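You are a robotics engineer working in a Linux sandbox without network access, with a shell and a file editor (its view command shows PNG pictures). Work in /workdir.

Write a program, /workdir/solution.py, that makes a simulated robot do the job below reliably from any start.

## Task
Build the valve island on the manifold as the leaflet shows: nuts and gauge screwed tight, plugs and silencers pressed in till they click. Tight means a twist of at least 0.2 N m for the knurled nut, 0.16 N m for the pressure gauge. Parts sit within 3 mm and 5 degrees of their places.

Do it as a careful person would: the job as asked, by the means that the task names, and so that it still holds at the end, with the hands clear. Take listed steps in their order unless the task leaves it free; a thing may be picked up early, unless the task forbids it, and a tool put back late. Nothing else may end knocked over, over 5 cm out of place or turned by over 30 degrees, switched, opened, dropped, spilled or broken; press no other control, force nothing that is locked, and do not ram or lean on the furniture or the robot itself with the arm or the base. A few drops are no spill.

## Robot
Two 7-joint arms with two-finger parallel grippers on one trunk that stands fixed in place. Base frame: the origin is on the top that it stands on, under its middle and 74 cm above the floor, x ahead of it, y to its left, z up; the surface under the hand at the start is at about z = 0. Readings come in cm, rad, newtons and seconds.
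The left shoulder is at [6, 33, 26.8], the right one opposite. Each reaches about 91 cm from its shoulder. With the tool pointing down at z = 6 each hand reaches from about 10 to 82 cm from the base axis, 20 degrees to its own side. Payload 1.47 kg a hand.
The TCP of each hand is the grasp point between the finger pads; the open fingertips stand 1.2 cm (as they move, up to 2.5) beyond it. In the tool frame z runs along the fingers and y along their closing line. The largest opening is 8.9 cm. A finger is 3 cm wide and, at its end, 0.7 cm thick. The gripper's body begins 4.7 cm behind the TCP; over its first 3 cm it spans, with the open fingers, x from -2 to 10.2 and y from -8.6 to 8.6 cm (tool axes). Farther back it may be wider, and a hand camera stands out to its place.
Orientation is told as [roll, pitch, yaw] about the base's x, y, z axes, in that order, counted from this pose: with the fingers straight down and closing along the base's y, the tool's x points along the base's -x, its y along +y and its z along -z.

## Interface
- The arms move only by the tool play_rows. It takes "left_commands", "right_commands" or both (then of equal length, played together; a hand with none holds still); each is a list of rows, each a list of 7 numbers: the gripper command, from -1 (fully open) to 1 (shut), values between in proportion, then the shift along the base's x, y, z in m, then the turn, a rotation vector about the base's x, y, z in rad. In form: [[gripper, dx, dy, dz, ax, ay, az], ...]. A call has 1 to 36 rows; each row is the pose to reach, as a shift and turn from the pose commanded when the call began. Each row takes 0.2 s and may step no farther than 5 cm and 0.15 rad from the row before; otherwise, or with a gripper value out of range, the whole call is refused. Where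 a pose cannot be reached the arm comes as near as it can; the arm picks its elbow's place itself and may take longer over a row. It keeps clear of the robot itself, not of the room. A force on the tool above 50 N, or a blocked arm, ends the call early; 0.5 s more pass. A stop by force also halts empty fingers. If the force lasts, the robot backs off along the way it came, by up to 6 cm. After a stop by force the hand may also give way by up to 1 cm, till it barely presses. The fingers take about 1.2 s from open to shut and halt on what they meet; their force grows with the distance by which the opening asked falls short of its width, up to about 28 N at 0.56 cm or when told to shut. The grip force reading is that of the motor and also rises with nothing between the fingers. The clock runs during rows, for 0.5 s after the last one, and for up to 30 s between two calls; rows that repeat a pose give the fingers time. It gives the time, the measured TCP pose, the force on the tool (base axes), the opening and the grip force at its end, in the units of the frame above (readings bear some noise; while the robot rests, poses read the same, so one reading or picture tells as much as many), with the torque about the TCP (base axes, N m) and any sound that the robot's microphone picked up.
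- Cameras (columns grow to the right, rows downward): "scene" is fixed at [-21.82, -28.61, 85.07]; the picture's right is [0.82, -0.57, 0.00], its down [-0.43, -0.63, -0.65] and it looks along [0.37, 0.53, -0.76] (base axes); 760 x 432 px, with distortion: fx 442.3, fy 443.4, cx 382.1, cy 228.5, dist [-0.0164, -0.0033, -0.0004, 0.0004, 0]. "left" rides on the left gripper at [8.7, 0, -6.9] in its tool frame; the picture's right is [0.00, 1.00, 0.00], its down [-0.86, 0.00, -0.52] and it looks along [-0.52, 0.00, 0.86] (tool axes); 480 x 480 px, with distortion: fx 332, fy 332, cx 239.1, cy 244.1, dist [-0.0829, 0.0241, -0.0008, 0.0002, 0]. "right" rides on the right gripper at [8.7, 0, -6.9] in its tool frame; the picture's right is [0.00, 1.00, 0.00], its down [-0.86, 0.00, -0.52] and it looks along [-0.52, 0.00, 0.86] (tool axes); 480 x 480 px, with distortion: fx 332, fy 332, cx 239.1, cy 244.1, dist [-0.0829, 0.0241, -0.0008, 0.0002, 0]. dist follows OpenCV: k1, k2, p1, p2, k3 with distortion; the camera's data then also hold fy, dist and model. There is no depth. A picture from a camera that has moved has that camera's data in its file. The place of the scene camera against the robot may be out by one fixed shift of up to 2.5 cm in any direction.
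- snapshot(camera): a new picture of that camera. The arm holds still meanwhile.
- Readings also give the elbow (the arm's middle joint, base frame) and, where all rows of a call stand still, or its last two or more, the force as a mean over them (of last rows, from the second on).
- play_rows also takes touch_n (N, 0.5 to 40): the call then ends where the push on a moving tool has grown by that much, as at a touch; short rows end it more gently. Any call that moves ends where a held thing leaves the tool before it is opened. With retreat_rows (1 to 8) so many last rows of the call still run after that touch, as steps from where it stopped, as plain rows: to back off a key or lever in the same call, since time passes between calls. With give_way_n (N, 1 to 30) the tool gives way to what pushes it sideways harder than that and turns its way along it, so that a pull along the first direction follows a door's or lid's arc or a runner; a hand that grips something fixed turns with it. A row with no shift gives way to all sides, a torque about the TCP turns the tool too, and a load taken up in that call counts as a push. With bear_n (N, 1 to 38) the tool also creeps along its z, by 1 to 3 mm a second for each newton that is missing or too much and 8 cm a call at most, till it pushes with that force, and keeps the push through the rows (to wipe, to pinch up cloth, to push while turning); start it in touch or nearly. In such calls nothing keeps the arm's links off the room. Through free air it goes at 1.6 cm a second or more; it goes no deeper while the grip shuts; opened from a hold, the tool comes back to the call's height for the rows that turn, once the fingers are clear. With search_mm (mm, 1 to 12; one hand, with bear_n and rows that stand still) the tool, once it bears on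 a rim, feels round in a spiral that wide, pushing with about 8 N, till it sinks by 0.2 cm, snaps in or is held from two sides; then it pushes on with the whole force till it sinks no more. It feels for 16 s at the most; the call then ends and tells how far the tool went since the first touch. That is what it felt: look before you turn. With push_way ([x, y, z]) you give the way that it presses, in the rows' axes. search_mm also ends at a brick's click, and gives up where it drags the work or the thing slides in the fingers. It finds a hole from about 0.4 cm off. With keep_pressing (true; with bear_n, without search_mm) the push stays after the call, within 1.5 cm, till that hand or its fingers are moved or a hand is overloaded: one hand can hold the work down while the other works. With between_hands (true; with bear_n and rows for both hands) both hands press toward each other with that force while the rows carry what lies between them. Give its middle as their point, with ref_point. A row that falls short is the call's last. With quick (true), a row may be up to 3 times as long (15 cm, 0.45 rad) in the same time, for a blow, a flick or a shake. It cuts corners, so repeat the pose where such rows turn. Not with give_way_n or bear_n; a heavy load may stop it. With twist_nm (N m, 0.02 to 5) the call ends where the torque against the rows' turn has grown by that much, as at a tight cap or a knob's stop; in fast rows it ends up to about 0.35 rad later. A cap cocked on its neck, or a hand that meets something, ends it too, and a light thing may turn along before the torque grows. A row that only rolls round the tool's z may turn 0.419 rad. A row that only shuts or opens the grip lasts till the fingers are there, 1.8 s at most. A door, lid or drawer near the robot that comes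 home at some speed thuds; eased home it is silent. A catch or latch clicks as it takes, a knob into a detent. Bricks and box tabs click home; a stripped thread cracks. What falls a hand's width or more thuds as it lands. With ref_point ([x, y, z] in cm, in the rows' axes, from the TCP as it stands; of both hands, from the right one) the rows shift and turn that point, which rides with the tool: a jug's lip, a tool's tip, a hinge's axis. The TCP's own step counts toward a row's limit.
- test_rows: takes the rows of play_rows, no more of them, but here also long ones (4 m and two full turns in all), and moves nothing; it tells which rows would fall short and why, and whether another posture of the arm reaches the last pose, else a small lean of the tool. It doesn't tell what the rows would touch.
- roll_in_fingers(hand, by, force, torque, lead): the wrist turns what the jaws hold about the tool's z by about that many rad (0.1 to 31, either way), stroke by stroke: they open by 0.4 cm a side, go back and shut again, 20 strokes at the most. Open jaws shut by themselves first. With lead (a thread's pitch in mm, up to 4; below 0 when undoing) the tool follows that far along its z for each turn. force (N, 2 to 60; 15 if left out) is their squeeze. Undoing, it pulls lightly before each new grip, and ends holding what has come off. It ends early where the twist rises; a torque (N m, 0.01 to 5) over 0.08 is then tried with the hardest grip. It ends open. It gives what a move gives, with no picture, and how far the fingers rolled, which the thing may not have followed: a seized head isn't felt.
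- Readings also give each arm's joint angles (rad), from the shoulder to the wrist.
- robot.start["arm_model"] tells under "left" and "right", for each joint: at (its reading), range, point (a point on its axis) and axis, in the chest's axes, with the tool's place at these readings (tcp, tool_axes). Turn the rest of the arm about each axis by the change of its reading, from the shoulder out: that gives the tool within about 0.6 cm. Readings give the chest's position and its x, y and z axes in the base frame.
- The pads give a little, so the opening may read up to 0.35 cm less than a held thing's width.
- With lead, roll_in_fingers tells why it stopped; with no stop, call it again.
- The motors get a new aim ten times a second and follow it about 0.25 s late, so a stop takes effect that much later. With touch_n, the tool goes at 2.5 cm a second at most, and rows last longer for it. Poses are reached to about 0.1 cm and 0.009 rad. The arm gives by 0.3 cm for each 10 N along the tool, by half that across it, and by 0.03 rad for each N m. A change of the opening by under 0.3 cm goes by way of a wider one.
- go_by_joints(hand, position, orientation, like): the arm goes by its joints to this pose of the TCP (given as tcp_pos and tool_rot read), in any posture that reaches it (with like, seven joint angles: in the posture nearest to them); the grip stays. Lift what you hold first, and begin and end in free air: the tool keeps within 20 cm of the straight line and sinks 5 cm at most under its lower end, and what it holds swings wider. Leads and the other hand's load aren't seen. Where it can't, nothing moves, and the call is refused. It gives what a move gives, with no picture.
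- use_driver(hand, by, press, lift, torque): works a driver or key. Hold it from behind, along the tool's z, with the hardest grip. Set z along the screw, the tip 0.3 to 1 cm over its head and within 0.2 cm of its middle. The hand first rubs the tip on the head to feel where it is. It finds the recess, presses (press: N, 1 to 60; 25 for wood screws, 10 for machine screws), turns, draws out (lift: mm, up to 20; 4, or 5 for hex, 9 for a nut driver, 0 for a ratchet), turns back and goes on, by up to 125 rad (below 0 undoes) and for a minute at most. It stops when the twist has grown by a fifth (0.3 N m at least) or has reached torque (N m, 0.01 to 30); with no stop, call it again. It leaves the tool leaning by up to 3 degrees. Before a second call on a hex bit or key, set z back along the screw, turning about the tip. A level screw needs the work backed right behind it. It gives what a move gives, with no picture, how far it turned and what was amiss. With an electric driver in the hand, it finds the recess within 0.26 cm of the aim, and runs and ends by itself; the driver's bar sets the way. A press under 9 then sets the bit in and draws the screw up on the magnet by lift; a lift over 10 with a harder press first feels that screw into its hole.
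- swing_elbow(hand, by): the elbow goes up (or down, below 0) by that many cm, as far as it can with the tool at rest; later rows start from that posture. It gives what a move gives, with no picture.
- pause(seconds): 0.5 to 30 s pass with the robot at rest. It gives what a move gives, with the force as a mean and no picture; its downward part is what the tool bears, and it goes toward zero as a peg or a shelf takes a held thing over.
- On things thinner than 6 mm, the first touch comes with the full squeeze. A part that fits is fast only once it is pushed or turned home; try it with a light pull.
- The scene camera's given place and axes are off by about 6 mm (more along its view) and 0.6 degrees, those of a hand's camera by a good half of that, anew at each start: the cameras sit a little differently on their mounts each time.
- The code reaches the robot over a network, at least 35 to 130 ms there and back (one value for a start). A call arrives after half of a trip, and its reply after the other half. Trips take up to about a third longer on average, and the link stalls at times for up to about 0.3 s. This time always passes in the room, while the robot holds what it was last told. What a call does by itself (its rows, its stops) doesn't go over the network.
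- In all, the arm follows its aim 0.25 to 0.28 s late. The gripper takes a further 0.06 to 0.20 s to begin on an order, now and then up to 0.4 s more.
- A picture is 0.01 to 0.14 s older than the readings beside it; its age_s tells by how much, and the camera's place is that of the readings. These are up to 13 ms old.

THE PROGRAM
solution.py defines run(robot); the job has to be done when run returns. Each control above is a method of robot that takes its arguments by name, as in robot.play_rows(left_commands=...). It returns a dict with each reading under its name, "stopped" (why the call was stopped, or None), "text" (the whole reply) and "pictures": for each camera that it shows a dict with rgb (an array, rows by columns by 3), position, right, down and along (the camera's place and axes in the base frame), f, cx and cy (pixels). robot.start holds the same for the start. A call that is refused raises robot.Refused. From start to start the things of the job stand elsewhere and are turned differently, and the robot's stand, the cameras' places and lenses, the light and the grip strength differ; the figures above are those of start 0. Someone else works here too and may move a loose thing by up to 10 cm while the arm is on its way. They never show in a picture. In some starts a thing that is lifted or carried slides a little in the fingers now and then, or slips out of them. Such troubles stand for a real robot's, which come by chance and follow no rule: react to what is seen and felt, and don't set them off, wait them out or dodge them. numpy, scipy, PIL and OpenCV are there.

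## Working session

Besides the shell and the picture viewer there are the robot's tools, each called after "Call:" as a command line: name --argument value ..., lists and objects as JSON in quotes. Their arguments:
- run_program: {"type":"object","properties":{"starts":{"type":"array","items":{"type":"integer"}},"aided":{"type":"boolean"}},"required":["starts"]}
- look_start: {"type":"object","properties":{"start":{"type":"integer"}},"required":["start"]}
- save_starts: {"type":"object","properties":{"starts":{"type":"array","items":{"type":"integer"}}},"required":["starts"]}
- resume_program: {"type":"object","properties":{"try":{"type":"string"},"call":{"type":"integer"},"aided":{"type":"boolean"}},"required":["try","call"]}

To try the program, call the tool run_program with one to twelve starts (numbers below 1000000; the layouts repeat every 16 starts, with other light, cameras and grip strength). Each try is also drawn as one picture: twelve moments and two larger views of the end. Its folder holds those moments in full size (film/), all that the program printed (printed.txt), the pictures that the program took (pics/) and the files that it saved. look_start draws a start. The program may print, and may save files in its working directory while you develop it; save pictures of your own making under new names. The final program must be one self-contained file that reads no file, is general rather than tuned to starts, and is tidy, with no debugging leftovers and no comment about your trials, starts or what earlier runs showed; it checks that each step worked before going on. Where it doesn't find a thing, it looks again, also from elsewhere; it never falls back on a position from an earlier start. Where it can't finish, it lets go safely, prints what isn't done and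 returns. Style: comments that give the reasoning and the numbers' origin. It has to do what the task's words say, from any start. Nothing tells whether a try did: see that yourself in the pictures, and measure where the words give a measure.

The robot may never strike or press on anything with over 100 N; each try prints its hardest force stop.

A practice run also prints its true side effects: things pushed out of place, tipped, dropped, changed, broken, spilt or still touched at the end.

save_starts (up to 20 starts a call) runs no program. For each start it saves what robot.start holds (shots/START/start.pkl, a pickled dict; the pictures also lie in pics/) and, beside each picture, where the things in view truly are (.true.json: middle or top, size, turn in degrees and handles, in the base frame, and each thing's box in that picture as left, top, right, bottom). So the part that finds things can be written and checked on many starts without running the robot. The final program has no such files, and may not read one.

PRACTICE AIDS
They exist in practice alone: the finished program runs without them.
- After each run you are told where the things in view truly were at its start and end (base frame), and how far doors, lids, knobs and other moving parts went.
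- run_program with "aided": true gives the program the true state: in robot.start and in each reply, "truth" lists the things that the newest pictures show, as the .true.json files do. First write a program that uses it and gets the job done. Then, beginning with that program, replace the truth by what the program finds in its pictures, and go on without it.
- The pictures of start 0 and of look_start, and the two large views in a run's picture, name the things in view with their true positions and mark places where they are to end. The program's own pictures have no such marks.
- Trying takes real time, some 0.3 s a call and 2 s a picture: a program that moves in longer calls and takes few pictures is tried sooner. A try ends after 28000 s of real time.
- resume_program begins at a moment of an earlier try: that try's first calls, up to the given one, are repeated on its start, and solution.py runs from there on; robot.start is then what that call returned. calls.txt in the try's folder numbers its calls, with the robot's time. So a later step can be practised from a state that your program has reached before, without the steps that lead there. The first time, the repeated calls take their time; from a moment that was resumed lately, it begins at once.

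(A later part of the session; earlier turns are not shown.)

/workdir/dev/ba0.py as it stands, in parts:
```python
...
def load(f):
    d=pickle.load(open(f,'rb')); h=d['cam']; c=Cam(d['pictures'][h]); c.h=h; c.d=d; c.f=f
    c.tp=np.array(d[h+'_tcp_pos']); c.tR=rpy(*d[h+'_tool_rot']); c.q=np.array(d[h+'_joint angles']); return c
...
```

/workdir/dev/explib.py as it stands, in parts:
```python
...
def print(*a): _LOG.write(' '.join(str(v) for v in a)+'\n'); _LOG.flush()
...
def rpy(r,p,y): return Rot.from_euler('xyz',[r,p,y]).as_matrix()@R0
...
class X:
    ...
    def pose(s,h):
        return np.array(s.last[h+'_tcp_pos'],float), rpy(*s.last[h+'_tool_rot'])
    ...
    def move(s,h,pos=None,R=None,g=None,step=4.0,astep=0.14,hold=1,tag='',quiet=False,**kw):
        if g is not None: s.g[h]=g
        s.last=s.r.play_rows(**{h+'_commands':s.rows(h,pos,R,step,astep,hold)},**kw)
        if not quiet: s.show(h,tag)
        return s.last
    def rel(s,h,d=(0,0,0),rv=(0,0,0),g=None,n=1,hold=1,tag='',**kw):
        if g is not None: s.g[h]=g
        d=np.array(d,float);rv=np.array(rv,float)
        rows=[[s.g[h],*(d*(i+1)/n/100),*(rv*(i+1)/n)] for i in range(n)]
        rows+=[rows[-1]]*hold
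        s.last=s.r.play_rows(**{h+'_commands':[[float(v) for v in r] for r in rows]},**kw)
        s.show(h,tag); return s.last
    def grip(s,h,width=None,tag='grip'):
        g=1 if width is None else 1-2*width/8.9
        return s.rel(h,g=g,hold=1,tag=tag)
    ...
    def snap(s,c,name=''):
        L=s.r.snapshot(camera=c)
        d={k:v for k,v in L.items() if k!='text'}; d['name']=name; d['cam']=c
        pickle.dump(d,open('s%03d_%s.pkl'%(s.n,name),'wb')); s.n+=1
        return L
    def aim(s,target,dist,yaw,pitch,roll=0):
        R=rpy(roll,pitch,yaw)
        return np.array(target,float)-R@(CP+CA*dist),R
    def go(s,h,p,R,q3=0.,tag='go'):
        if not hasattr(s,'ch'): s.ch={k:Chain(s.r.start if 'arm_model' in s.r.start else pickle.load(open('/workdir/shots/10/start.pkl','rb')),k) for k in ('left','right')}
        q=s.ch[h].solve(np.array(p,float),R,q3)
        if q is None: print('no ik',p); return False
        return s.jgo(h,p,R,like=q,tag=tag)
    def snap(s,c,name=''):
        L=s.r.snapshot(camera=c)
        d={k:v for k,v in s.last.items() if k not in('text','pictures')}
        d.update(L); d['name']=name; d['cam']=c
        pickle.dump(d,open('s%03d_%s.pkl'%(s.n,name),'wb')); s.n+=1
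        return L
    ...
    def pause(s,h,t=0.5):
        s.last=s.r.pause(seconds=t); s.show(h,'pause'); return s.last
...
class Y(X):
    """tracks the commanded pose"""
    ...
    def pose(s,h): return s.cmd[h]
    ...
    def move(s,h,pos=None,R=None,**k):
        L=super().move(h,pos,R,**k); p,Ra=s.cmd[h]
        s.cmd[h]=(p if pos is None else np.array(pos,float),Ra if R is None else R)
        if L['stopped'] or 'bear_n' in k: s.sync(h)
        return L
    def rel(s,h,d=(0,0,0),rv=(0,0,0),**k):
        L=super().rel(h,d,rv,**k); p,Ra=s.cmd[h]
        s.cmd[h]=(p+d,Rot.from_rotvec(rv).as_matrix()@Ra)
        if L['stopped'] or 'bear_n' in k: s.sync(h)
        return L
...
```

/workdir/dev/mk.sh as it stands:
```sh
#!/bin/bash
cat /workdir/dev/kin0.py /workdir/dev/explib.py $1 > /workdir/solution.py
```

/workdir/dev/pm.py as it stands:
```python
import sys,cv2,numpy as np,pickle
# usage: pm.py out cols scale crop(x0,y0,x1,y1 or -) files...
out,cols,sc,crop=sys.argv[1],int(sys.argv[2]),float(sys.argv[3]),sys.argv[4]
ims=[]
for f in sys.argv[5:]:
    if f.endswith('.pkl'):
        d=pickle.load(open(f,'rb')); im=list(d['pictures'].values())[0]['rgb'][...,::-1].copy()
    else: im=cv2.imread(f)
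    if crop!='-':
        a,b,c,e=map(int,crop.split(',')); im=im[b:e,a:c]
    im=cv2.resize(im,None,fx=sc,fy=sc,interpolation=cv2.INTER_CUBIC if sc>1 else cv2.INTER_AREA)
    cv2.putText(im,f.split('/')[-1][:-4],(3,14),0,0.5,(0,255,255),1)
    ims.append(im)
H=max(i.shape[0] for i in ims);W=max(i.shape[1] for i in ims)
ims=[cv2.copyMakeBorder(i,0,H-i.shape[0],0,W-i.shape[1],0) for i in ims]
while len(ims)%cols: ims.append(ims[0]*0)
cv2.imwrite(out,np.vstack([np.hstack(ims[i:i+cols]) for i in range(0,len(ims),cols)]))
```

```bash
cd /workdir/runs/008_start10; cut -c1-230 log.txt; python /workdir/dev/pm.py /tmp/a.png 5 0.7 - s*.pkl
```

```text
 t 258.6 r [23.36, 6.74, 23.87] [-0.009, -0.009, -1.231] F [0.2, 0.0, -0.2] T [-0.02, -0.01, -0.03] op 4.03 gf 0.0  
grip t 260.1 r [23.36, 6.75, 23.85] [-0.01, -0.01, -1.231] F [0.1, -0.4, 0.2] T [0.02, 0.0, -0.01] op 4.25 gf 0.1  
go t 264.5 r [39.66, -29.91, 19.61] [0.002, 0.0, 0.782] F [-0.1, -0.2, 0.2] T [0.0, 0.02, 0.01] op 4.25 gf 0.1  
 t 266.0 r [39.71, -29.85, 7.18] [0.002, 0.0, 0.782] F [0.5, -0.6, 0.0] T [-0.01, -0.02, -0.02] op 4.25 gf 0.0  
 t 267.7 r [39.76, -29.96, 3.57] [0.0, 0.0, 0.782] F [0.3, 0.1, -0.2] T [0.0, 0.02, 0.02] op 4.25 gf 0.1  
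grip t 269.2 r [39.74, -29.95, 3.55] [0.0, 0.0, 0.782] F [-0.3, 0.0, -0.5] T [-0.03, -0.01, 0.0] op 2.2 gf 23.0  
 t 271.0 r [39.61, -29.8, 19.68] [0.002, 0.002, 0.784] F [-1.2, 0.5, -0.6] T [-0.02, 0.02, -0.02] op 2.2 gf 23.2  
go t 273.5 r [31.93, 2.08, 21.97] [0.004, 0.0, -3.138] F [-0.2, 0.1, 0.6] T [0.02, 0.02, -0.01] op 2.2 gf 22.5  
go refused it found no way there; nothing moved
go t 274.4 l [33.99, 36.01, 40.02] [0.0, 0.0, 3.14] F [0.6, 0.1, -0.1] T [0.0, 0.01, -0.01] op 4.01 gf 0.0  
go t 275.5 r [18.73, 6.75, 17.95] [0.004, 0.0, -3.14] F [0.3, -0.1, -0.6] T [0.0, -0.02, -0.02] op 2.2 gf 23.1  
 t 276.9 r [18.87, 6.76, 12.68] [0.004, 0.0, -3.142] F [-0.2, -0.2, -0.5] T [0.02, 0.01, 0.0] op 2.2 gf 23.2  
touch t 278.5 r [18.85, 6.86, 11.97] [0.002, 0.0, -3.142] F [-0.1, 0.4, 0.7] T [0.04, 0.03, 0.0] op 2.2 gf 23.1 stopped in row 5 (right hand): the force on the tool changed by as much as was asked; the commanded pose now lies on t
  step t 279.6 r [18.85, 6.86, 11.97] [0.004, 0.0, -3.142] F [-0.7, -0.9, 2.0] T [-0.03, 0.02, 0.0] op 2.2 gf 23.0  
  step t 280.8 r [18.85, 6.86, 11.97] [0.004, 0.0, -3.142] F [-0.7, -0.8, 3.4] T [-0.02, 0.02, 0.02] op 2.2 gf 23.3  
  step t 282.0 r [18.84, 6.86, 11.97] [0.002, 0.002, 3.141] F [0.8, -1.6, 4.1] T [-0.04, -0.01, 0.02] op 2.2 gf 23.5  
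  step t 283.1 r [18.84, 6.86, 11.96] [0.002, 0.002, 3.141] F [0.4, -1.4, 6.7] T [-0.11, -0.02, 0.01] op 2.2 gf 23.2  
  step t 284.3 r [18.84, 6.85, 11.95] [0.0, 0.002, -3.142] F [0.7, -2.6, 9.5] T [-0.07, 0.07, 0.02] op 2.2 gf 23.3  
  step t 285.5 r [18.84, 6.85, 11.94] [0.0, 0.002, -3.142] F [-1.5, -3.4, 9.7] T [-0.02, 0.06, 0.03] op 2.2 gf 22.4  
  step t 286.6 r [18.86, 6.85, 11.79] [0.005, 0.0, -3.141] F [-2.1, -4.4, 10.4] T [-0.15, 0.06, -0.02] op 2.2 gf 22.9  
  step t 287.8 r [18.85, 6.85, 11.77] [0.004, 0.002, 3.141] F [0.0, -4.3, 10.6] T [-0.16, -0.01, 0.01] op 2.2 gf 23.2  
  step t 289.0 r [18.86, 6.88, 11.69] [0.005, 0.0, -3.142] F [-2.2, -6.2, 12.7] T [-0.18, 0.11, 0.01] op 2.2 gf 22.6  
  step t 290.1 r [18.84, 6.85, 11.46] [0.002, 0.0, -3.14] F [-2.5, -4.1, 10.2] T [-0.12, 0.09, 0.05] op 2.2 gf 22.7  ['heard: snap']
  step t 291.3 r [18.88, 6.84, 11.36] [0.002, -0.002, -3.14] F [-4.5, -4.2, 9.5] T [-0.13, 0.08, 0.0] op 2.2 gf 22.4  
  step t 292.5 r [18.87, 6.84, 11.36] [0.002, 0.0, 3.142] F [-0.4, -5.1, 10.5] T [-0.08, 0.07, 0.01] op 2.2 gf 22.5  
  step t 293.6 r [18.87, 6.84, 11.35] [0.002, 0.0, 3.142] F [-1.0, -5.6, 13.1] T [-0.12, 0.06, 0.03] op 2.2 gf 23.1  
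  step t 294.8 r [18.87, 6.85, 11.35] [0.002, 0.0, 3.142] F [-1.1, -6.9, 15.6] T [-0.17, 0.08, -0.03] op 2.2 gf 23.0  
pull t 296.6 r [18.87, 6.84, 11.35] [0.0, 0.0, 3.142] F [0.2, -0.5, 2.4] T [0.02, 0.04, -0.01] op 2.2 gf 22.8  
back t 298.2 r [18.87, 6.84, 11.35] [0.002, 0.0, 3.142] F [-0.5, -4.6, 10.9] T [-0.09, 0.07, 0.03] op 2.2 gf 22.4  
grip t 299.9 r [18.88, 6.84, 11.35] [0.002, -0.002, -3.141] F [0.8, 0.2, 0.6] T [-0.02, 0.01, 0.01] op 3.99 gf 0.0  
 t 301.3 r [18.79, 6.76, 18.89] [0.0, -0.002, -3.141] F [-0.8, 0.5, -0.1] T [0.0, -0.01, 0.02] op 3.99 gf 0.0  
grip t 302.5 r [18.79, 6.76, 18.86] [0.002, -0.002, -3.141] F [0.0, -1.0, -0.4] T [-0.01, 0.01, 0.0] op 3.63 gf 0.0  
go t 304.4 r [33.29, -10.01, 20.89] [0.0, 0.002, 1.569] F [0.8, -0.1, -1.7] T [0.02, -0.02, 0.0] op 3.63 gf 0.0  
 t 306.0 r [33.29, -10.18, 8.57] [0.0, 0.002, 1.569] F [-0.3, 1.6, -0.8] T [-0.01, 0.01, 0.04] op 3.63 gf 0.1  
 t 307.6 r [33.27, -10.16, 5.0] [0.0, 0.002, 1.571] F [0.5, -0.2, 0.1] T [0.01, -0.01, -0.04] op 3.63 gf 0.1  
grip t 309.2 r [33.27, -10.17, 4.99] [0.0, 0.002, 1.571] F [0.6, -1.1, 0.1] T [0.0, -0.03, 0.02] op 1.57 gf 22.8  
 t 311.0 r [33.42, -9.81, 20.83] [0.0, 0.002, 1.571] F [-0.4, -0.5, -0.4] T [0.0, 0.04, -0.03] op 1.57 gf 23.0  
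go t 313.3 r [31.98, 2.0, 22.05] [-0.002, 0.0, 3.14] F [-0.4, -0.1, 0.9] T [-0.01, 0.02, -0.01] op 1.57 gf 23.2  
go refused it found no way there; nothing moved
go t 314.2 l [34.0, 36.01, 40.02] [0.0, 0.0, 3.14] F [0.0, 0.3, -0.1] T [-0.01, 0.02, 0.01] op 4.01 gf 0.0  
go t 316.2 r [18.35, 18.8, 19.97] [0.002, -0.002, -1.569] F [-0.1, -0.2, -0.1] T [0.03, 0.02, 0.02] op 1.57 gf 22.6  
 t 317.6 r [18.34, 18.69, 8.53] [0.002, 0.0, -1.571] F [-0.4, 0.3, -0.2] T [0.03, 0.0, -0.02] op 1.57 gf 23.0  
touch t 319.2 r [18.4, 18.82, 7.75] [0.002, 0.0, -1.571] F [-0.2, -0.8, 0.2] T [0.05, -0.01, 0.01] op 1.57 gf 22.9 stopped in row 5 (right hand): the force on the tool changed by as much as was asked; the commanded pose now lies o
  step t 320.4 r [18.4, 18.85, 7.7] [0.002, 0.0, -1.571] F [-0.5, 0.7, 0.4] T [0.05, -0.02, 0.03] op 1.57 gf 22.6  
  step t 321.5 r [18.36, 18.91, 7.58] [0.002, 0.002, -1.571] F [-0.3, 2.2, 2.1] T [0.11, 0.0, 0.0] op 1.57 gf 23.2  
  step t 322.7 r [18.37, 18.91, 7.57] [0.002, 0.003, -1.571] F [0.1, 2.8, 1.9] T [0.11, 0.02, 0.0] op 1.57 gf 22.8  
  step t 323.9 r [18.37, 18.93, 7.37] [0.004, 0.007, -1.571] F [0.6, 4.1, 1.9] T [0.18, -0.04, -0.01] op 1.57 gf 23.2  
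  step t 325.1 r [18.37, 18.93, 7.33] [0.004, 0.007, -1.573] F [1.2, 2.7, 1.0] T [0.16, -0.04, 0.0] op 1.57 gf 22.9  
  step t 326.2 r [18.38, 18.91, 7.22] [0.004, 0.009, -1.571] F [0.1, 4.4, 1.6] T [0.23, -0.01, 0.0] op 1.57 gf 22.7  
  step t 327.4 r [18.4, 18.91, 7.13] [0.0, 0.007, -1.571] F [0.0, 4.5, 0.9] T [0.16, 0.05, 0.01] op 1.57 gf 22.8  
  step t 328.6 r [18.37, 18.95, 6.99] [0.004, 0.005, -1.571] F [0.2, 3.3, 0.9] T [0.16, -0.05, 0.02] op 1.57 gf 22.8  
  step t 329.7 r [18.37, 18.94, 6.96] [0.003, 0.007, -1.571] F [0.8, 3.7, 0.3] T [0.18, -0.01, 0.01] op 1.57 gf 23.1  
  step t 330.9 r [18.4, 18.94, 6.91] [0.001, 0.007, -1.571] F [-0.2, 4.0, 1.3] T [0.21, 0.04, 0.01] op 1.57 gf 23.2  
  step t 332.0 r [18.4, 18.95, 6.7] [0.002, 0.003, -1.571] F [-0.8, 2.9, 0.4] T [0.14, 0.01, -0.02] op 1.57 gf 22.8  
  step t 333.2 r [18.37, 18.94, 6.61] [0.004, 0.005, -1.571] F [-0.1, 4.6, 1.3] T [0.14, -0.01, 0.03] op 1.57 gf 22.9  
  step t 334.4 r [18.4, 18.92, 6.57] [0.003, 0.009, -1.571] F [0.1, 4.6, 0.0] T [0.18, 0.02, -0.03] op 1.57 gf 22.9  
  step t 335.5 r [18.37, 18.94, 6.49] [0.004, 0.005, -1.571] F [0.9, 4.3, 2.4] T [0.11, -0.03, -0.03] op 1.57 gf 22.5  
pull t 337.4 r [18.39, 18.86, 6.81] [0.002, 0.007, -1.571] F [0.7, 5.4, -0.7] T [0.21, -0.04, 0.0] op 1.57 gf 22.9  
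back t 338.9 r [18.4, 18.91, 6.65] [0.002, 0.004, -1.571] F [-0.5, 3.3, 0.9] T [0.13, 0.03, -0.02] op 1.57 gf 23.3  
grip t 340.3 r [18.43, 18.82, 6.54] [0.002, 0.004, -1.571] F [-0.5, 0.4, 0.1] T [-0.01, 0.01, -0.02] op 3.2 gf 0.1  
 t 341.8 r [18.33, 18.87, 18.63] [0.0, 0.002, -1.571] F [0.5, 0.7, 0.4] T [-0.02, -0.03, 0.05] op 3.2 gf 0.0  
grip t 343.5 r [18.33, 18.87, 18.61] [0.0, 0.002, -1.571] F [-0.6, 0.2, 0.8] T [-0.02, 0.04, 0.02] op 6.18 gf 0.1  
go t 347.0 r [38.97, -5.41, 20.03] [-0.003, 0.0, 1.572] F [0.0, 0.0, -0.6] T [0.0, 0.0, -0.03] op 6.18 gf 0.0  
 t 348.6 r [39.11, -5.42, 7.32] [-0.002, 0.0, 1.574] F [-1.1, 0.5, 0.1] T [0.0, -0.01, -0.03] op 6.18 gf 0.2  
 t 350.2 r [38.98, -5.47, 3.91] [-0.002, 0.0, 1.574] F [-0.8, 0.0, 1.3] T [-0.04, -0.01, 0.01] op 6.18 gf 0.1  
grip t 352.3 r [38.98, -5.47, 3.93] [-0.002, 0.0, 1.574] F [0.4, -0.1, -0.7] T [0.02, 0.04, 0.02] op 4.18 gf 22.8  
 t 354.1 r [38.81, -5.47, 20.07] [-0.002, 0.0, 1.574] F [-0.5, -0.7, -0.9] T [0.01, 0.0, 0.0] op 4.18 gf 22.3  
go t 356.4 r [32.0, 2.07, 21.98] [0.0, 0.003, 3.14] F [0.2, 0.5, -0.4] T [0.02, 0.03, 0.03] op 4.18 gf 22.4  
go refused it found no way there; nothing moved
go t 357.3 l [34.0, 36.01, 40.02] [0.0, 0.0, 3.14] F [-0.5, -0.4, -0.4] T [0.0, 0.02, -0.01] op 4.01 gf 0.0  
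go t 359.9 r [21.02, -11.04, 20.04] [0.0, -0.002, 1.569] F [-0.5, 0.6, -0.6] T [0.01, 0.01, 0.03] op 4.18 gf 22.9  
 t 361.4 r [21.09, -11.05, 7.9] [0.0, 0.0, 1.571] F [0.1, 0.3, -1.0] T [0.02, 0.04, -0.03] op 4.18 gf 22.6  
touch t 363.4 r [20.97, -11.06, 6.53] [-0.003, 0.002, 1.569] F [2.1, -2.3, -1.2] T [-0.09, -0.1, -0.02] op 4.18 gf 22.8 stopped in row 7 (right hand): the force on the tool changed by as much as was asked; the commanded pose now l
```

View /tmp/a.png

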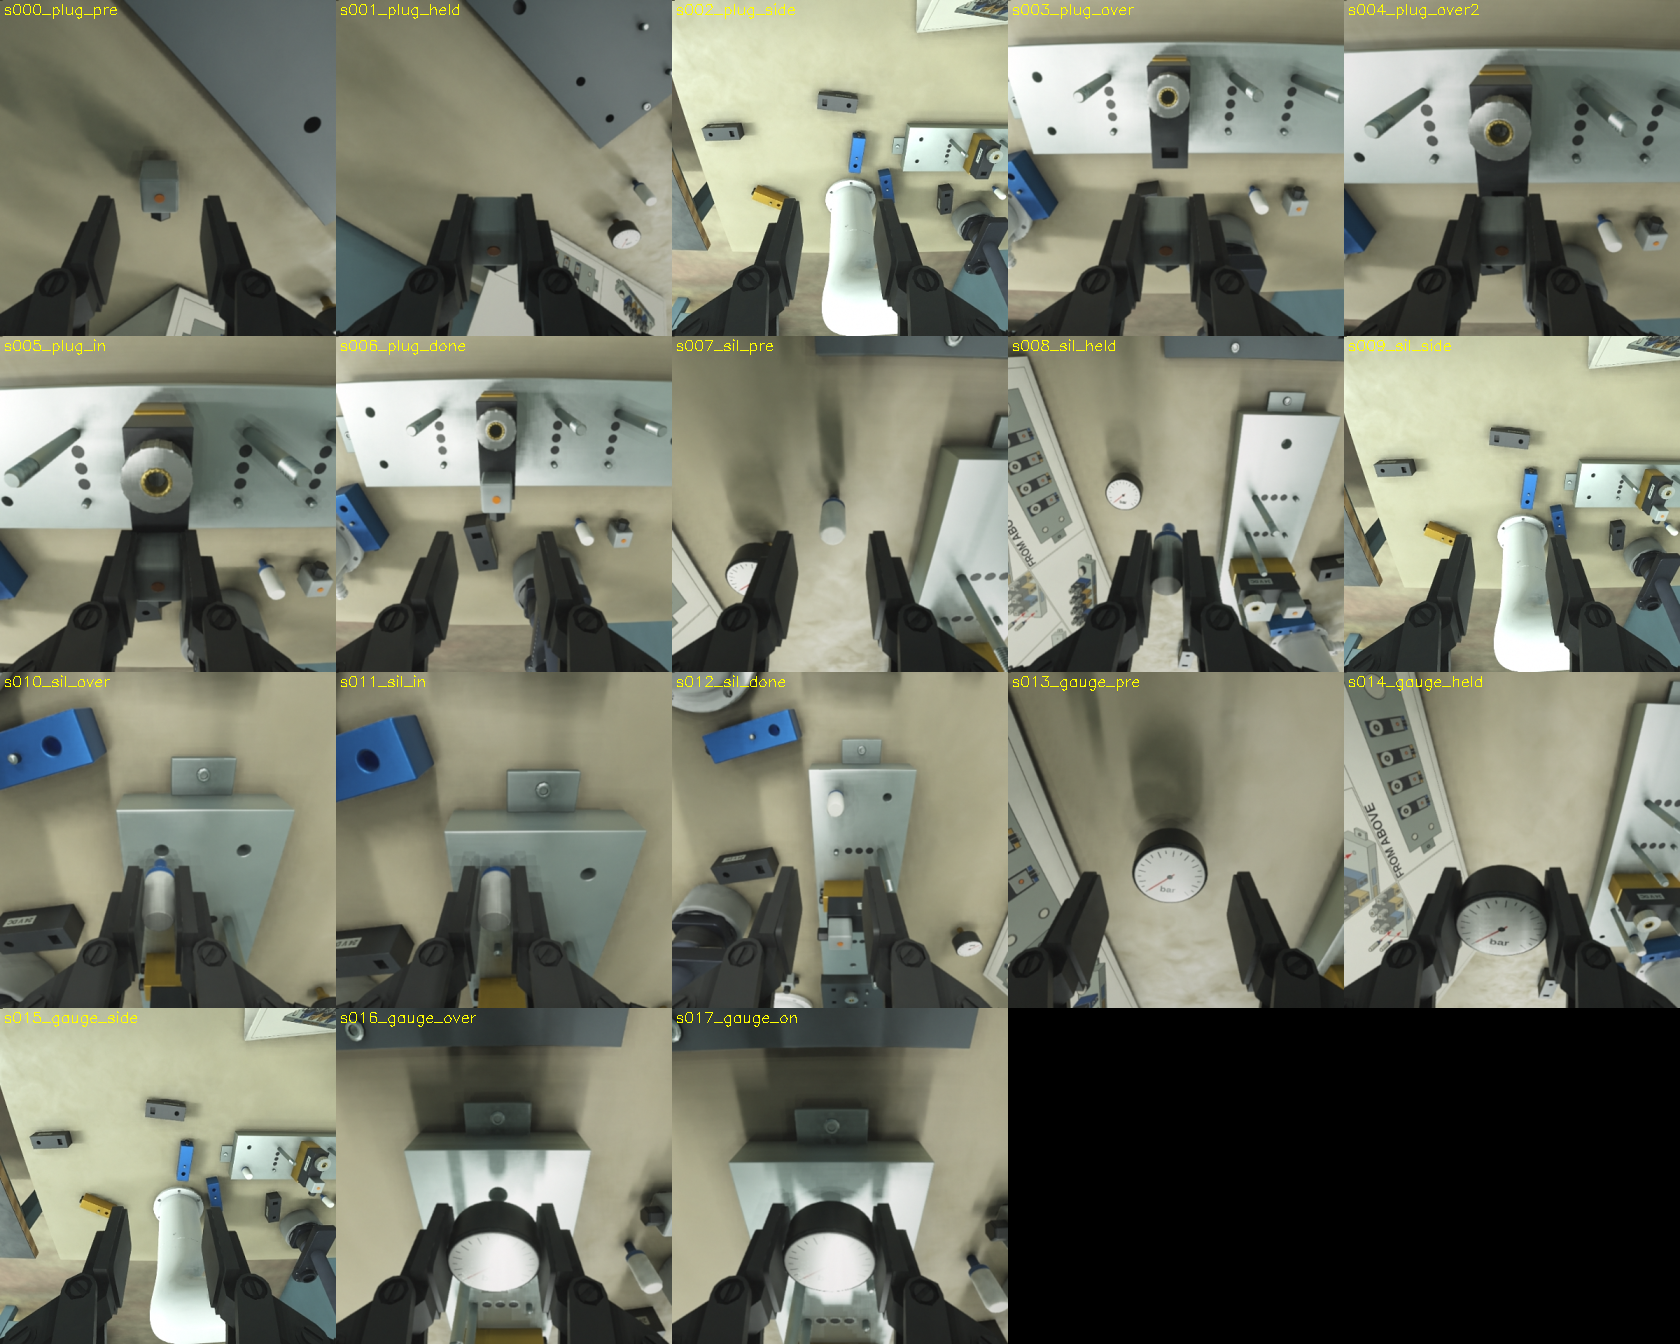

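```bash
cd /workdir; tail -5 runs/008_start10/calls.txt | cut -c1-200; grep -c . runs/008_start10/calls.txt; grep -n "touch t" runs/008_start10/log.txt | cut -c 150-600
cat > dev/e8.py <<'EOF'
def run(robot):
    x=Y(robot); pi=math.pi; h='right'
    G=lambda w:1-2*w/8.9
    x.g[h]=1
    x.move(h,[21,-11,6.5],rpy(0,0,pi/2),tag='centre')
    x.rel(h,g=1,hold=3,bear_n=5,tag='bear')
    z=x.pose(h)[0][2]
    x.move(h,[21,-11,z-0.1],rpy(0,0,pi/2),g=G(5.0)); x.grip(h,5.0); x.rel(h,rv=(0,0,0.78),n=2); 
    for k in range(40):
        x.grip(h,3.9)
        L=x.rel(h,(0,0,-0.025),rv=(0,0,-1.2),n=3,hold=0,twist_nm=0.12,tag='turn%d'%k)
        if L['stopped']: break
        x.grip(h,5.0); x.rel(h,rv=(0,0,1.2),n=3,hold=0,tag='  back')
    x.pause(h,1)
    x.snap(h,'g1')
    for k in range(12):
        L=x.rel(h,rv=(0,0,-0.02),g=1,hold=3,tag='  fine'); print(L['text'].split('right_torque')[1][:60].replace('\n',' '))
        if abs(L[h+'_torque'][2])>0.3: break
    x.grip(h,6.0); x.snap(h,'g2'); x.rel(h,(0,0,14),n=4); x.snap(h,'g3')
    R=rpy(0,0,pi/2*3); x.grip(h,3.2); x.go(h,[18.4,18.8,20],R); x.move(h,[18.4,18.8,7],R);x.move(h,[18.4,18.8,6.5],R); x.grip(h)
    for i in range(14):
        L=x.rel(h,(0,0,-0.1),hold=2,tag='  step')
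        if L[h+'_ft_force'][2]>25: break
    x.rel(h,(0,0,0.8),n=3,hold=3,tag='pull'); x.rel(h,(0,0,0.3),n=3,hold=3,tag='pull');x.rel(h,(0,0,-0.4),n=2,hold=3,tag='back'); x.grip(h,3.2); x.rel(h,(0,0,12),n=4); x.snap(h,'sil_done')
EOF
dev/mk.sh dev/e8.py
```

```text
165 359.9 s go_by_joints
166 361.4 s play_rows
167 361.5 s snapshot
168 363.4 s play_rows
169 363.5 s snapshot
169
 force on the tool changed by as much as was asked; the commanded pose now lies on the row's line, as far along as the tool got 
the force on the tool changed by as much as was asked; the commanded pose now lies on the row's line, as far along as the tool got 
nd): the force on the tool changed by as much as was asked; the commanded pose now lies on the row's line, as far along as the tool got 
```

Call:
resume_program --try "runs/008_start10" --call 168

```text
start 10: the program ran to its end; ended at 521 s after 123 calls; force stops 0; side effects: none; picture: runs/009_start10/film.png
truly, at the start (base frame, cm): blue lift valve middle [20.0, 32.1, 1.8], turned 85.0 degrees; black coil middle [6.7, 9.2, 1.4], turned 101.0 degrees; gold stroke valve middle [44.3, 55.3, 1.8], turned 67.0 degrees; black coil middle [24.8, 60.5, 1.4], turned 2.0 degrees; black coil middle [39.6, 42.8, 1.4], turned 76.0 degrees; blue lift valve middle [10.5, 24.5, 1.8], turned -76.0 degrees; black coil middle [30.8, 36.3, 1.4], turned 173.0 degrees; knurled nut middle [29.6, -22.0, 2.8], turned -88.0 degrees; grey plug middle [9.0, -19.4, 1.8], turned 94.0 degrees; knurled nut middle [21.0, -22.3, 2.8], turned -87.0 degrees; grey plug middle [9.0, -8.7, 1.6], turned 93.0 degrees; knurled nut middle [21.5, -30.5, 2.8], turned -54.0 degrees; grey plug middle [40.1, -29.5, 1.6], turned 135.0 degrees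; knurled nut middle [26.1, -35.5, 2.8], turned -79.0 degrees; grey plug middle [30.6, -45.8, 1.6], turned 36.0 degrees; white silencer middle [33.3, -10.0, 2.3], turned 33.0 degrees
truly, at the end (base frame, cm): blue lift valve middle [20.0, 32.1, 1.8], turned 85.0 degrees; black coil middle [6.7, 9.2, 1.4], turned 101.0 degrees; gold stroke valve middle [20.8, 6.8, 4.6], turned -90.0 degrees; black coil middle [24.8, 60.5, 1.4], turned 2.0 degrees; gold stroke valve middle [7.4, 53.1, 1.8], turned 152.0 degrees; black coil middle [21.2, 6.8, 7.2], turned -90.0 degrees; blue lift valve middle [10.5, 24.5, 1.8], turned -76.0 degrees; black coil middle [30.8, 36.3, 1.4], turned 173.0 degrees; knurled nut middle [23.4, 6.8, 9.4], turned 178.0 degrees; grey plug middle [9.0, -19.4, 1.8], turned 94.0 degrees; knurled nut middle [21.0, -22.3, 2.8], turned -87.0 degrees; grey plug middle [9.0, -8.7, 1.6], turned 93.0 degrees; knurled nut middle [21.5, -30.5, 2.8], turned -54.0 degrees; grey plug middle [18.3, 6.8, 9.4], turned -90.0 degrees; white silencer middle [18.4, 18.8, 3.7], turned -147.0 degrees; white silencer middle [9.5, -3.6, 2.3], turned -117.0 degrees
```

```bash
cd /workdir/runs/009_start10; cut -c1-250 log.txt | grep -v "back t\|grip t"; python /workdir/dev/pm.py /tmp/a.png 4 0.8 - s*.pkl
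```

```text
centre t 367.4 r [20.99, -11.03, 6.45] [-0.002, 0.003, 1.571] F [1.2, -1.9, 0.7] T [-0.07, -0.05, -0.01] op 4.15 gf 22.5  
bear t 368.8 r [20.99, -11.06, 6.31] [-0.002, 0.003, 1.569] F [1.1, -4.5, 3.2] T [-0.1, -0.04, -0.03] op 4.15 gf 22.5  
 t 369.8 r [20.98, -10.94, 6.09] [0.002, -0.005, 1.569] F [0.2, 0.3, -0.1] T [-0.01, 0.01, 0.0] op 5.01 gf 0.0  
 t 371.9 r [20.97, -10.94, 6.18] [0.002, -0.005, 2.355] F [0.3, -0.7, -0.1] T [0.02, 0.01, 0.0] op 5.01 gf 0.1  
turn0 t 374.4 r [21.02, -10.94, 6.15] [0.0, -0.005, 1.148] F [0.1, -1.1, 3.2] T [0.0, -0.05, 0.04] op 4.15 gf 3.6  
turn1 t 379.3 r [21.02, -10.93, 5.96] [0.005, -0.007, 1.147] F [4.1, -0.9, -0.2] T [-0.01, -0.03, 0.06] op 4.14 gf 4.1  
turn2 t 384.1 r [21.02, -10.96, 5.95] [0.005, -0.003, 1.15] F [0.5, -0.6, 0.1] T [0.01, 0.01, -0.03] op 4.14 gf 4.1  
turn3 t 389.3 r [21.02, -10.97, 5.96] [0.005, -0.003, 1.147] F [0.5, -0.7, 0.6] T [0.01, -0.02, 0.01] op 4.11 gf 4.6  
turn4 t 394.4 r [21.03, -10.9, 5.93] [0.002, -0.005, 1.145] F [2.7, 0.2, -1.0] T [-0.02, -0.06, 0.07] op 4.12 gf 5.3  
turn5 t 399.5 r [21.02, -10.93, 5.86] [0.0, -0.009, 1.143] F [3.3, 0.5, -0.5] T [0.02, -0.05, 0.04] op 4.14 gf 4.4  
turn6 t 404.4 r [21.02, -10.94, 5.82] [0.002, -0.007, 1.145] F [4.4, 0.2, -0.6] T [0.03, 0.0, 0.03] op 4.16 gf 4.9  
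turn7 t 409.2 r [21.03, -10.9, 5.83] [0.0, -0.003, 1.143] F [5.5, -1.1, -1.1] T [-0.03, -0.01, 0.05] op 4.1 gf 5.4  
turn8 t 414.6 r [21.04, -10.9, 5.75] [0.003, -0.004, 1.145] F [3.3, 0.0, 0.2] T [0.01, -0.02, 0.03] op 4.15 gf 4.3  
turn9 t 420.0 r [21.04, -10.92, 5.78] [0.002, -0.007, 1.141] F [2.1, 0.4, -0.5] T [0.03, -0.02, 0.06] op 4.16 gf 4.6  
turn10 t 425.1 r [21.04, -10.91, 5.75] [0.002, -0.005, 1.145] F [3.4, 0.3, -0.5] T [-0.01, -0.01, 0.03] op 4.16 gf 5.2  
turn11 t 429.9 r [21.03, -10.91, 5.72] [0.002, -0.007, 1.145] F [4.0, 1.0, 0.8] T [0.01, -0.02, 0.01] op 4.13 gf 4.6  
turn12 t 434.9 r [21.03, -10.87, 5.69] [0.0, -0.004, 1.147] F [4.0, 0.1, -0.2] T [-0.01, -0.05, 0.01] op 4.15 gf 4.3  
turn13 t 440.0 r [21.03, -10.92, 5.66] [0.0, -0.007, 1.148] F [4.5, 2.0, -0.4] T [0.06, 0.02, -0.01] op 4.17 gf 4.8  
turn14 t 445.6 r [21.03, -10.94, 5.64] [0.0, -0.005, 1.15] F [0.3, -0.1, -0.6] T [0.01, 0.01, -0.04] op 4.16 gf 4.4  
turn15 t 450.6 r [21.05, -10.89, 5.57] [0.003, -0.003, 1.148] F [2.3, 0.3, 0.2] T [-0.02, -0.07, 0.02] op 4.12 gf 4.8  
turn16 t 455.6 r [21.03, -10.91, 5.53] [0.002, -0.005, 1.141] F [3.3, 0.1, 1.4] T [0.01, -0.02, 0.02] op 4.14 gf 4.2  
turn17 t 460.6 r [21.07, -10.86, 5.49] [0.004, -0.007, 1.148] F [2.5, 0.5, 0.5] T [0.05, 0.01, 0.02] op 4.09 gf 4.1  
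turn18 t 465.5 r [21.01, -10.99, 5.52] [0.002, 0.0, 1.15] F [0.2, 1.5, 0.2] T [0.01, -0.01, -0.03] op 4.1 gf 4.8  
turn19 t 470.1 r [21.02, -10.97, 5.54] [0.0, -0.002, 1.148] F [0.7, 0.7, 0.6] T [0.01, -0.01, 0.06] op 4.13 gf 4.3  
turn20 t 475.0 r [21.03, -10.85, 5.5] [0.002, 0.0, 1.41] F [-0.2, 0.1, 0.4] T [-0.02, 0.01, -0.14] op 4.08 gf 4.6 stopped in row 3 (right hand): the torque grew by the amount asked; the commanded pose is now the measured one 
pause t 476.5 r [21.03, -10.84, 5.5] [0.002, 0.0, 1.414] F [-0.4, -0.5, 0.3] T [0.0, 0.03, -0.08] op 4.13 gf 3.7  
  fine t 477.9 r [21.03, -10.84, 5.5] [0.002, 0.0, 1.403] F [-0.6, -1.0, -0.5] T [-0.03, 0.03, 0.25] op 4.08 gf 21.2  
: [-0.03, 0.03, 0.25] right_opening: 4.08 right_grip_force: 
  fine t 479.3 r [21.04, -10.84, 5.5] [0.001, 0.0, 1.386] F [-0.3, -0.2, 0.3] T [-0.03, -0.01, 0.26] op 4.08 gf 22.3  
: [-0.03, -0.01, 0.26] right_opening: 4.08 right_grip_force:
  fine t 480.7 r [21.04, -10.84, 5.5] [0.002, 0.0, 1.367] F [1.2, -0.6, 0.8] T [-0.02, 0.0, 0.27] op 4.08 gf 21.3  
: [-0.02, 0.0, 0.27] right_opening: 4.08 right_grip_force: 2
  fine t 482.1 r [21.04, -10.84, 5.5] [0.002, 0.0, 1.345] F [3.0, -0.1, -0.3] T [0.0, 0.03, 0.29] op 4.08 gf 21.8  
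: [0.0, 0.03, 0.29] right_opening: 4.08 right_grip_force: 21
  fine t 483.4 r [21.04, -10.84, 5.5] [0.002, 0.0, 1.328] F [2.8, 0.4, -0.7] T [-0.01, 0.07, 0.34] op 4.08 gf 21.6  
: [-0.01, 0.07, 0.34] right_opening: 4.08 right_grip_force: 
 t 486.4 r [20.87, -10.73, 19.43] [0.002, -0.002, 1.319] F [-1.0, 0.8, -0.4] T [0.01, -0.02, -0.04] op 6.04 gf 0.0  
go t 492.1 r [18.38, 18.84, 20.0] [0.0, 0.004, -1.573] F [0.3, -0.1, -0.2] T [0.03, -0.04, -0.02] op 3.2 gf 0.1  
 t 493.7 r [18.6, 18.74, 7.03] [0.0, 0.003, -1.574] F [0.7, -0.8, 0.4] T [-0.02, 0.02, 0.03] op 3.2 gf 0.1  
 t 494.7 r [18.58, 18.75, 6.52] [0.0, 0.003, -1.574] F [-0.5, 0.1, 0.0] T [0.0, 0.01, 0.0] op 3.2 gf 0.0  
  step t 497.4 r [18.4, 18.76, 6.51] [-0.002, 0.002, -1.573] F [-2.4, -2.8, 3.1] T [-0.05, 0.1, 0.02] op 1.56 gf 22.9  
  step t 498.6 r [18.4, 18.76, 6.51] [-0.002, 0.002, -1.573] F [-3.3, -4.1, 4.2] T [-0.06, 0.07, 0.0] op 1.56 gf 22.5  
  step t 499.7 r [18.4, 18.76, 6.51] [-0.002, 0.002, -1.573] F [-1.2, -2.9, 5.1] T [-0.08, 0.07, 0.04] op 1.56 gf 22.8  
  step t 500.9 r [18.4, 18.76, 6.51] [-0.002, 0.002, -1.573] F [-1.7, -3.8, 5.7] T [-0.15, 0.07, 0.07] op 1.56 gf 22.8  
  step t 502.1 r [18.4, 18.77, 6.51] [0.0, 0.0, -1.574] F [-2.5, -7.7, 11.3] T [-0.19, 0.07, 0.02] op 1.56 gf 23.3  
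  step t 503.4 r [18.4, 18.76, 6.51] [0.0, 0.002, -1.573] F [-2.3, -6.5, 11.3] T [-0.17, 0.06, 0.03] op 1.56 gf 22.4  
  step t 504.5 r [18.4, 18.77, 6.51] [0.0, 0.0, -1.574] F [-1.7, -9.1, 15.4] T [-0.19, 0.07, 0.01] op 1.56 gf 22.8  
  step t 505.7 r [18.4, 18.77, 6.51] [0.0, 0.0, -1.574] F [-2.3, -11.3, 16.2] T [-0.25, 0.06, -0.02] op 1.56 gf 22.9  
  step t 506.9 r [18.4, 18.77, 6.5] [0.0, 0.002, -1.574] F [-3.1, -9.8, 17.8] T [-0.24, 0.08, 0.0] op 1.56 gf 22.7  
  step t 508.0 r [18.4, 18.79, 6.47] [0.0, 0.003, -1.575] F [-3.3, -10.2, 19.1] T [-0.18, 0.09, 0.01] op 1.56 gf 23.0  
  step t 509.2 r [18.4, 18.8, 6.46] [0.0, 0.003, -1.575] F [-3.8, -11.2, 19.5] T [-0.26, 0.1, 0.06] op 1.56 gf 22.7  
  step t 510.4 r [18.38, 18.83, 6.37] [0.0, 0.004, -1.573] F [-3.5, -10.3, 19.9] T [-0.23, 0.09, -0.03] op 1.56 gf 23.2  
  step t 511.5 r [18.38, 18.84, 6.34] [0.0, 0.005, -1.573] F [-4.1, -10.2, 20.2] T [-0.22, 0.13, 0.03] op 1.56 gf 22.8  
  step t 512.7 r [18.41, 18.96, 6.08] [0.0, 0.005, -1.573] F [-2.1, -7.7, 17.5] T [-0.22, 0.07, -0.01] op 1.56 gf 22.9  
pull t 514.4 r [18.4, 18.95, 6.08] [0.002, 0.009, -1.573] F [-1.5, 3.1, 0.2] T [0.04, -0.01, -0.03] op 1.56 gf 22.8  
pull t 516.2 r [18.4, 18.95, 6.08] [0.002, 0.009, -1.574] F [-0.3, 4.7, 0.5] T [0.14, -0.04, 0.0] op 1.56 gf 22.6  
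 t 520.7 r [18.44, 18.83, 17.86] [-0.002, 0.002, -1.573] F [0.0, 0.3, 0.7] T [0.02, 0.02, 0.01] op 3.2 gf 0.1  
```

View /tmp/a.png

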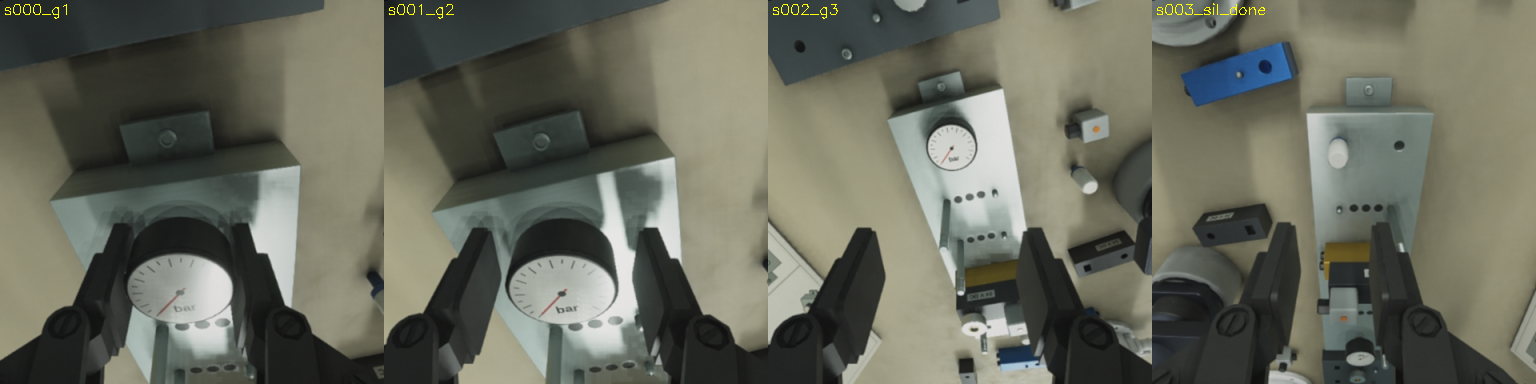

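```bash
cd /workdir/runs; grep -n "heard\|slid" 008_start10/log.txt 009_start10/log.txt | cut -c1-60,130-400; cat 009_start10/printed.txt | tail; ls 009_start10 009_start10/film; python - <<'EOF'
import pickle,glob
for f in sorted(glob.glob('/workdir/runs/00[89]_start10/s*sil*.pkl'))+sorted(glob.glob('/workdir/runs/009_start10/s*g3*.pkl')):
    d=pickle.load(open(f,'rb')); print(f,d.keys() if 0 else d.get('truth'))
EOF
```

```text
008_start10/log.txt:23:  step t 290.1 r [18.84, 6.85, 11.46]2 gf 22.7  ['heard: snap']
009_start10:
calls.txt
film
film.png
log.txt
pics
printed.txt
s000_g1.pkl
s001_g2.pkl
s002_g3.pkl
s003_sil_done.pkl
solution.py

009_start10/film:
00_212s.png
01_257s.png
02_286s.png
03_301s.png
04_318s.png
05_353s.png
06_373s.png
07_415s.png
08_437s.png
09_461s.png
10_513s.png
11_521s.png
/workdir/runs/008_start10/s007_sil_pre.pkl None
/workdir/runs/008_start10/s008_sil_held.pkl None
/workdir/runs/008_start10/s009_sil_side.pkl None
/workdir/runs/008_start10/s010_sil_over.pkl None
/workdir/runs/008_start10/s011_sil_in.pkl None
/workdir/runs/008_start10/s012_sil_done.pkl None
/workdir/runs/009_start10/s003_sil_done.pkl None
/workdir/runs/009_start10/s002_g3.pkl None
```

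View /workdir/runs/009_start10/film.png

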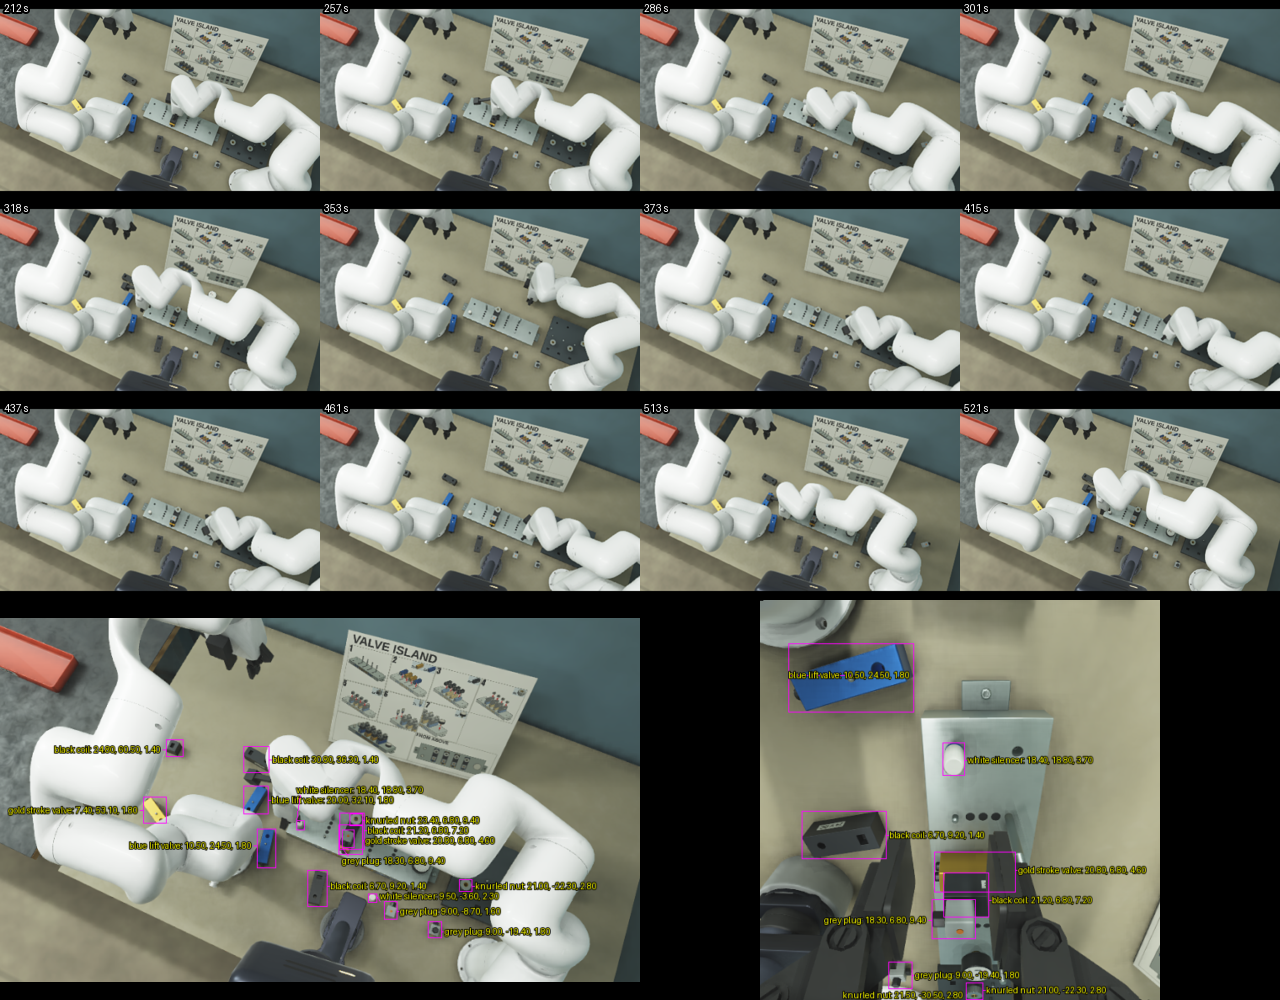

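```bash
cd /workdir; tail -2 runs/009_start10/calls.txt
cat > dev/e9.py <<'EOF'
def run(robot):
    x=Y(robot); pi=math.pi; h='right'
    x.g[h]=-1; x.rel(h,(0,0,5),n=2)
    def look(name,t=(18.4,18.8,3.8)):
        p,R=x.aim(t,17,pi,-0.25); x.go(h,p+[0,0,8],R); x.move(h,p,R); L=x.snap(h,name); print([ (o['name'],o.get('middle')) for o in L.get('truth') or [] if 'sil' in o['name'] or 'gauge' in o['name']]); x.rel(h,(0,0,10),n=3)
    look('before')
    R=rpy(0,0,pi/2*3); x.grip(h); x.go(h,[18.4,18.8,20],R); x.move(h,[18.4,18.8,10],R,step=2); x.move(h,[18.4,18.8,9],R)
    x.rel(h,(0,0,-1.5),n=6,touch_n=3,tag='touch')
    for i in range(24):
        L=x.rel(h,(0,0,-0.12),hold=2,tag='  step')
        if L[h+'_ft_force'][2]>38 or L['stopped']: break
    x.rel(h,(0,0,12),n=4); x.grip(h,8.9); look('after')
    p,R=x.aim((21,-11,4),19,pi,-0.25); x.go(h,p+[0,0,8],R); x.move(h,p,R); L=x.snap(h,'gauge'); print([ (o['name'],o.get('middle')) for o in L.get('truth') or [] if 'sil' in o['name'] or 'gauge' in o['name']]); x.rel(h,(0,0,10),n=3)
EOF
dev/mk.sh dev/e9.py
```

```text
290 520.7 s play_rows
291 520.7 s snapshot
```

Call:
resume_program --try "runs/009_start10" --call 290 --aided true

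```text
start 10: the program ran to its end; ended at 573 s after 41 calls; force stops 0; side effects: none; picture: runs/010_start10/film.png
truly, at the start (base frame, cm): blue lift valve middle [20.0, 32.1, 1.8], turned 85.0 degrees; black coil middle [6.7, 9.2, 1.4], turned 101.0 degrees; gold stroke valve middle [44.3, 55.3, 1.8], turned 67.0 degrees; black coil middle [24.8, 60.5, 1.4], turned 2.0 degrees; black coil middle [39.6, 42.8, 1.4], turned 76.0 degrees; blue lift valve middle [10.5, 24.5, 1.8], turned -76.0 degrees; black coil middle [30.8, 36.3, 1.4], turned 173.0 degrees; knurled nut middle [29.6, -22.0, 2.8], turned -88.0 degrees; grey plug middle [9.0, -19.4, 1.8], turned 94.0 degrees; knurled nut middle [21.0, -22.3, 2.8], turned -87.0 degrees; grey plug middle [9.0, -8.7, 1.6], turned 93.0 degrees; knurled nut middle [21.5, -30.5, 2.8], turned -54.0 degrees; grey plug middle [40.1, -29.5, 1.6], turned 135.0 degrees; knurled nut middle [26.1, -35.5, 2.8], turned -79.0 degrees; grey plug middle [30.6, -45.8, 1.6], turned 36.0 degrees; white silencer middle [33.3, -10.0, 2.3], turned 33.0 degrees
truly, at the end (base frame, cm): blue lift valve middle [20.0, 32.1, 1.8], turned 85.0 degrees; black coil middle [6.7, 9.2, 1.4], turned 101.0 degrees; gold stroke valve middle [20.8, 6.8, 4.6], turned -90.0 degrees; black coil middle [24.8, 60.5, 1.4], turned 2.0 degrees; gold stroke valve middle [7.4, 53.1, 1.8], turned 152.0 degrees; black coil middle [21.2, 6.8, 7.2], turned -90.0 degrees; blue lift valve middle [10.5, 24.5, 1.8], turned -76.0 degrees; black coil middle [30.8, 36.3, 1.4], turned 173.0 degrees; knurled nut middle [23.4, 6.8, 9.4], turned 178.0 degrees; grey plug middle [9.0, -19.4, 1.8], turned 94.0 degrees; knurled nut middle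 [21.0, -22.3, 2.8], turned -87.0 degrees; grey plug middle [9.0, -8.7, 1.6], turned 93.0 degrees; knurled nut middle [21.5, -30.5, 2.8], turned -54.0 degrees; grey plug middle [18.3, 6.8, 9.4], turned -90.0 degrees; knurled nut middle [26.1, -35.5, 2.8], turned -79.0 degrees; white silencer middle [18.4, 18.8, 3.7], turned -147.0 degrees
```

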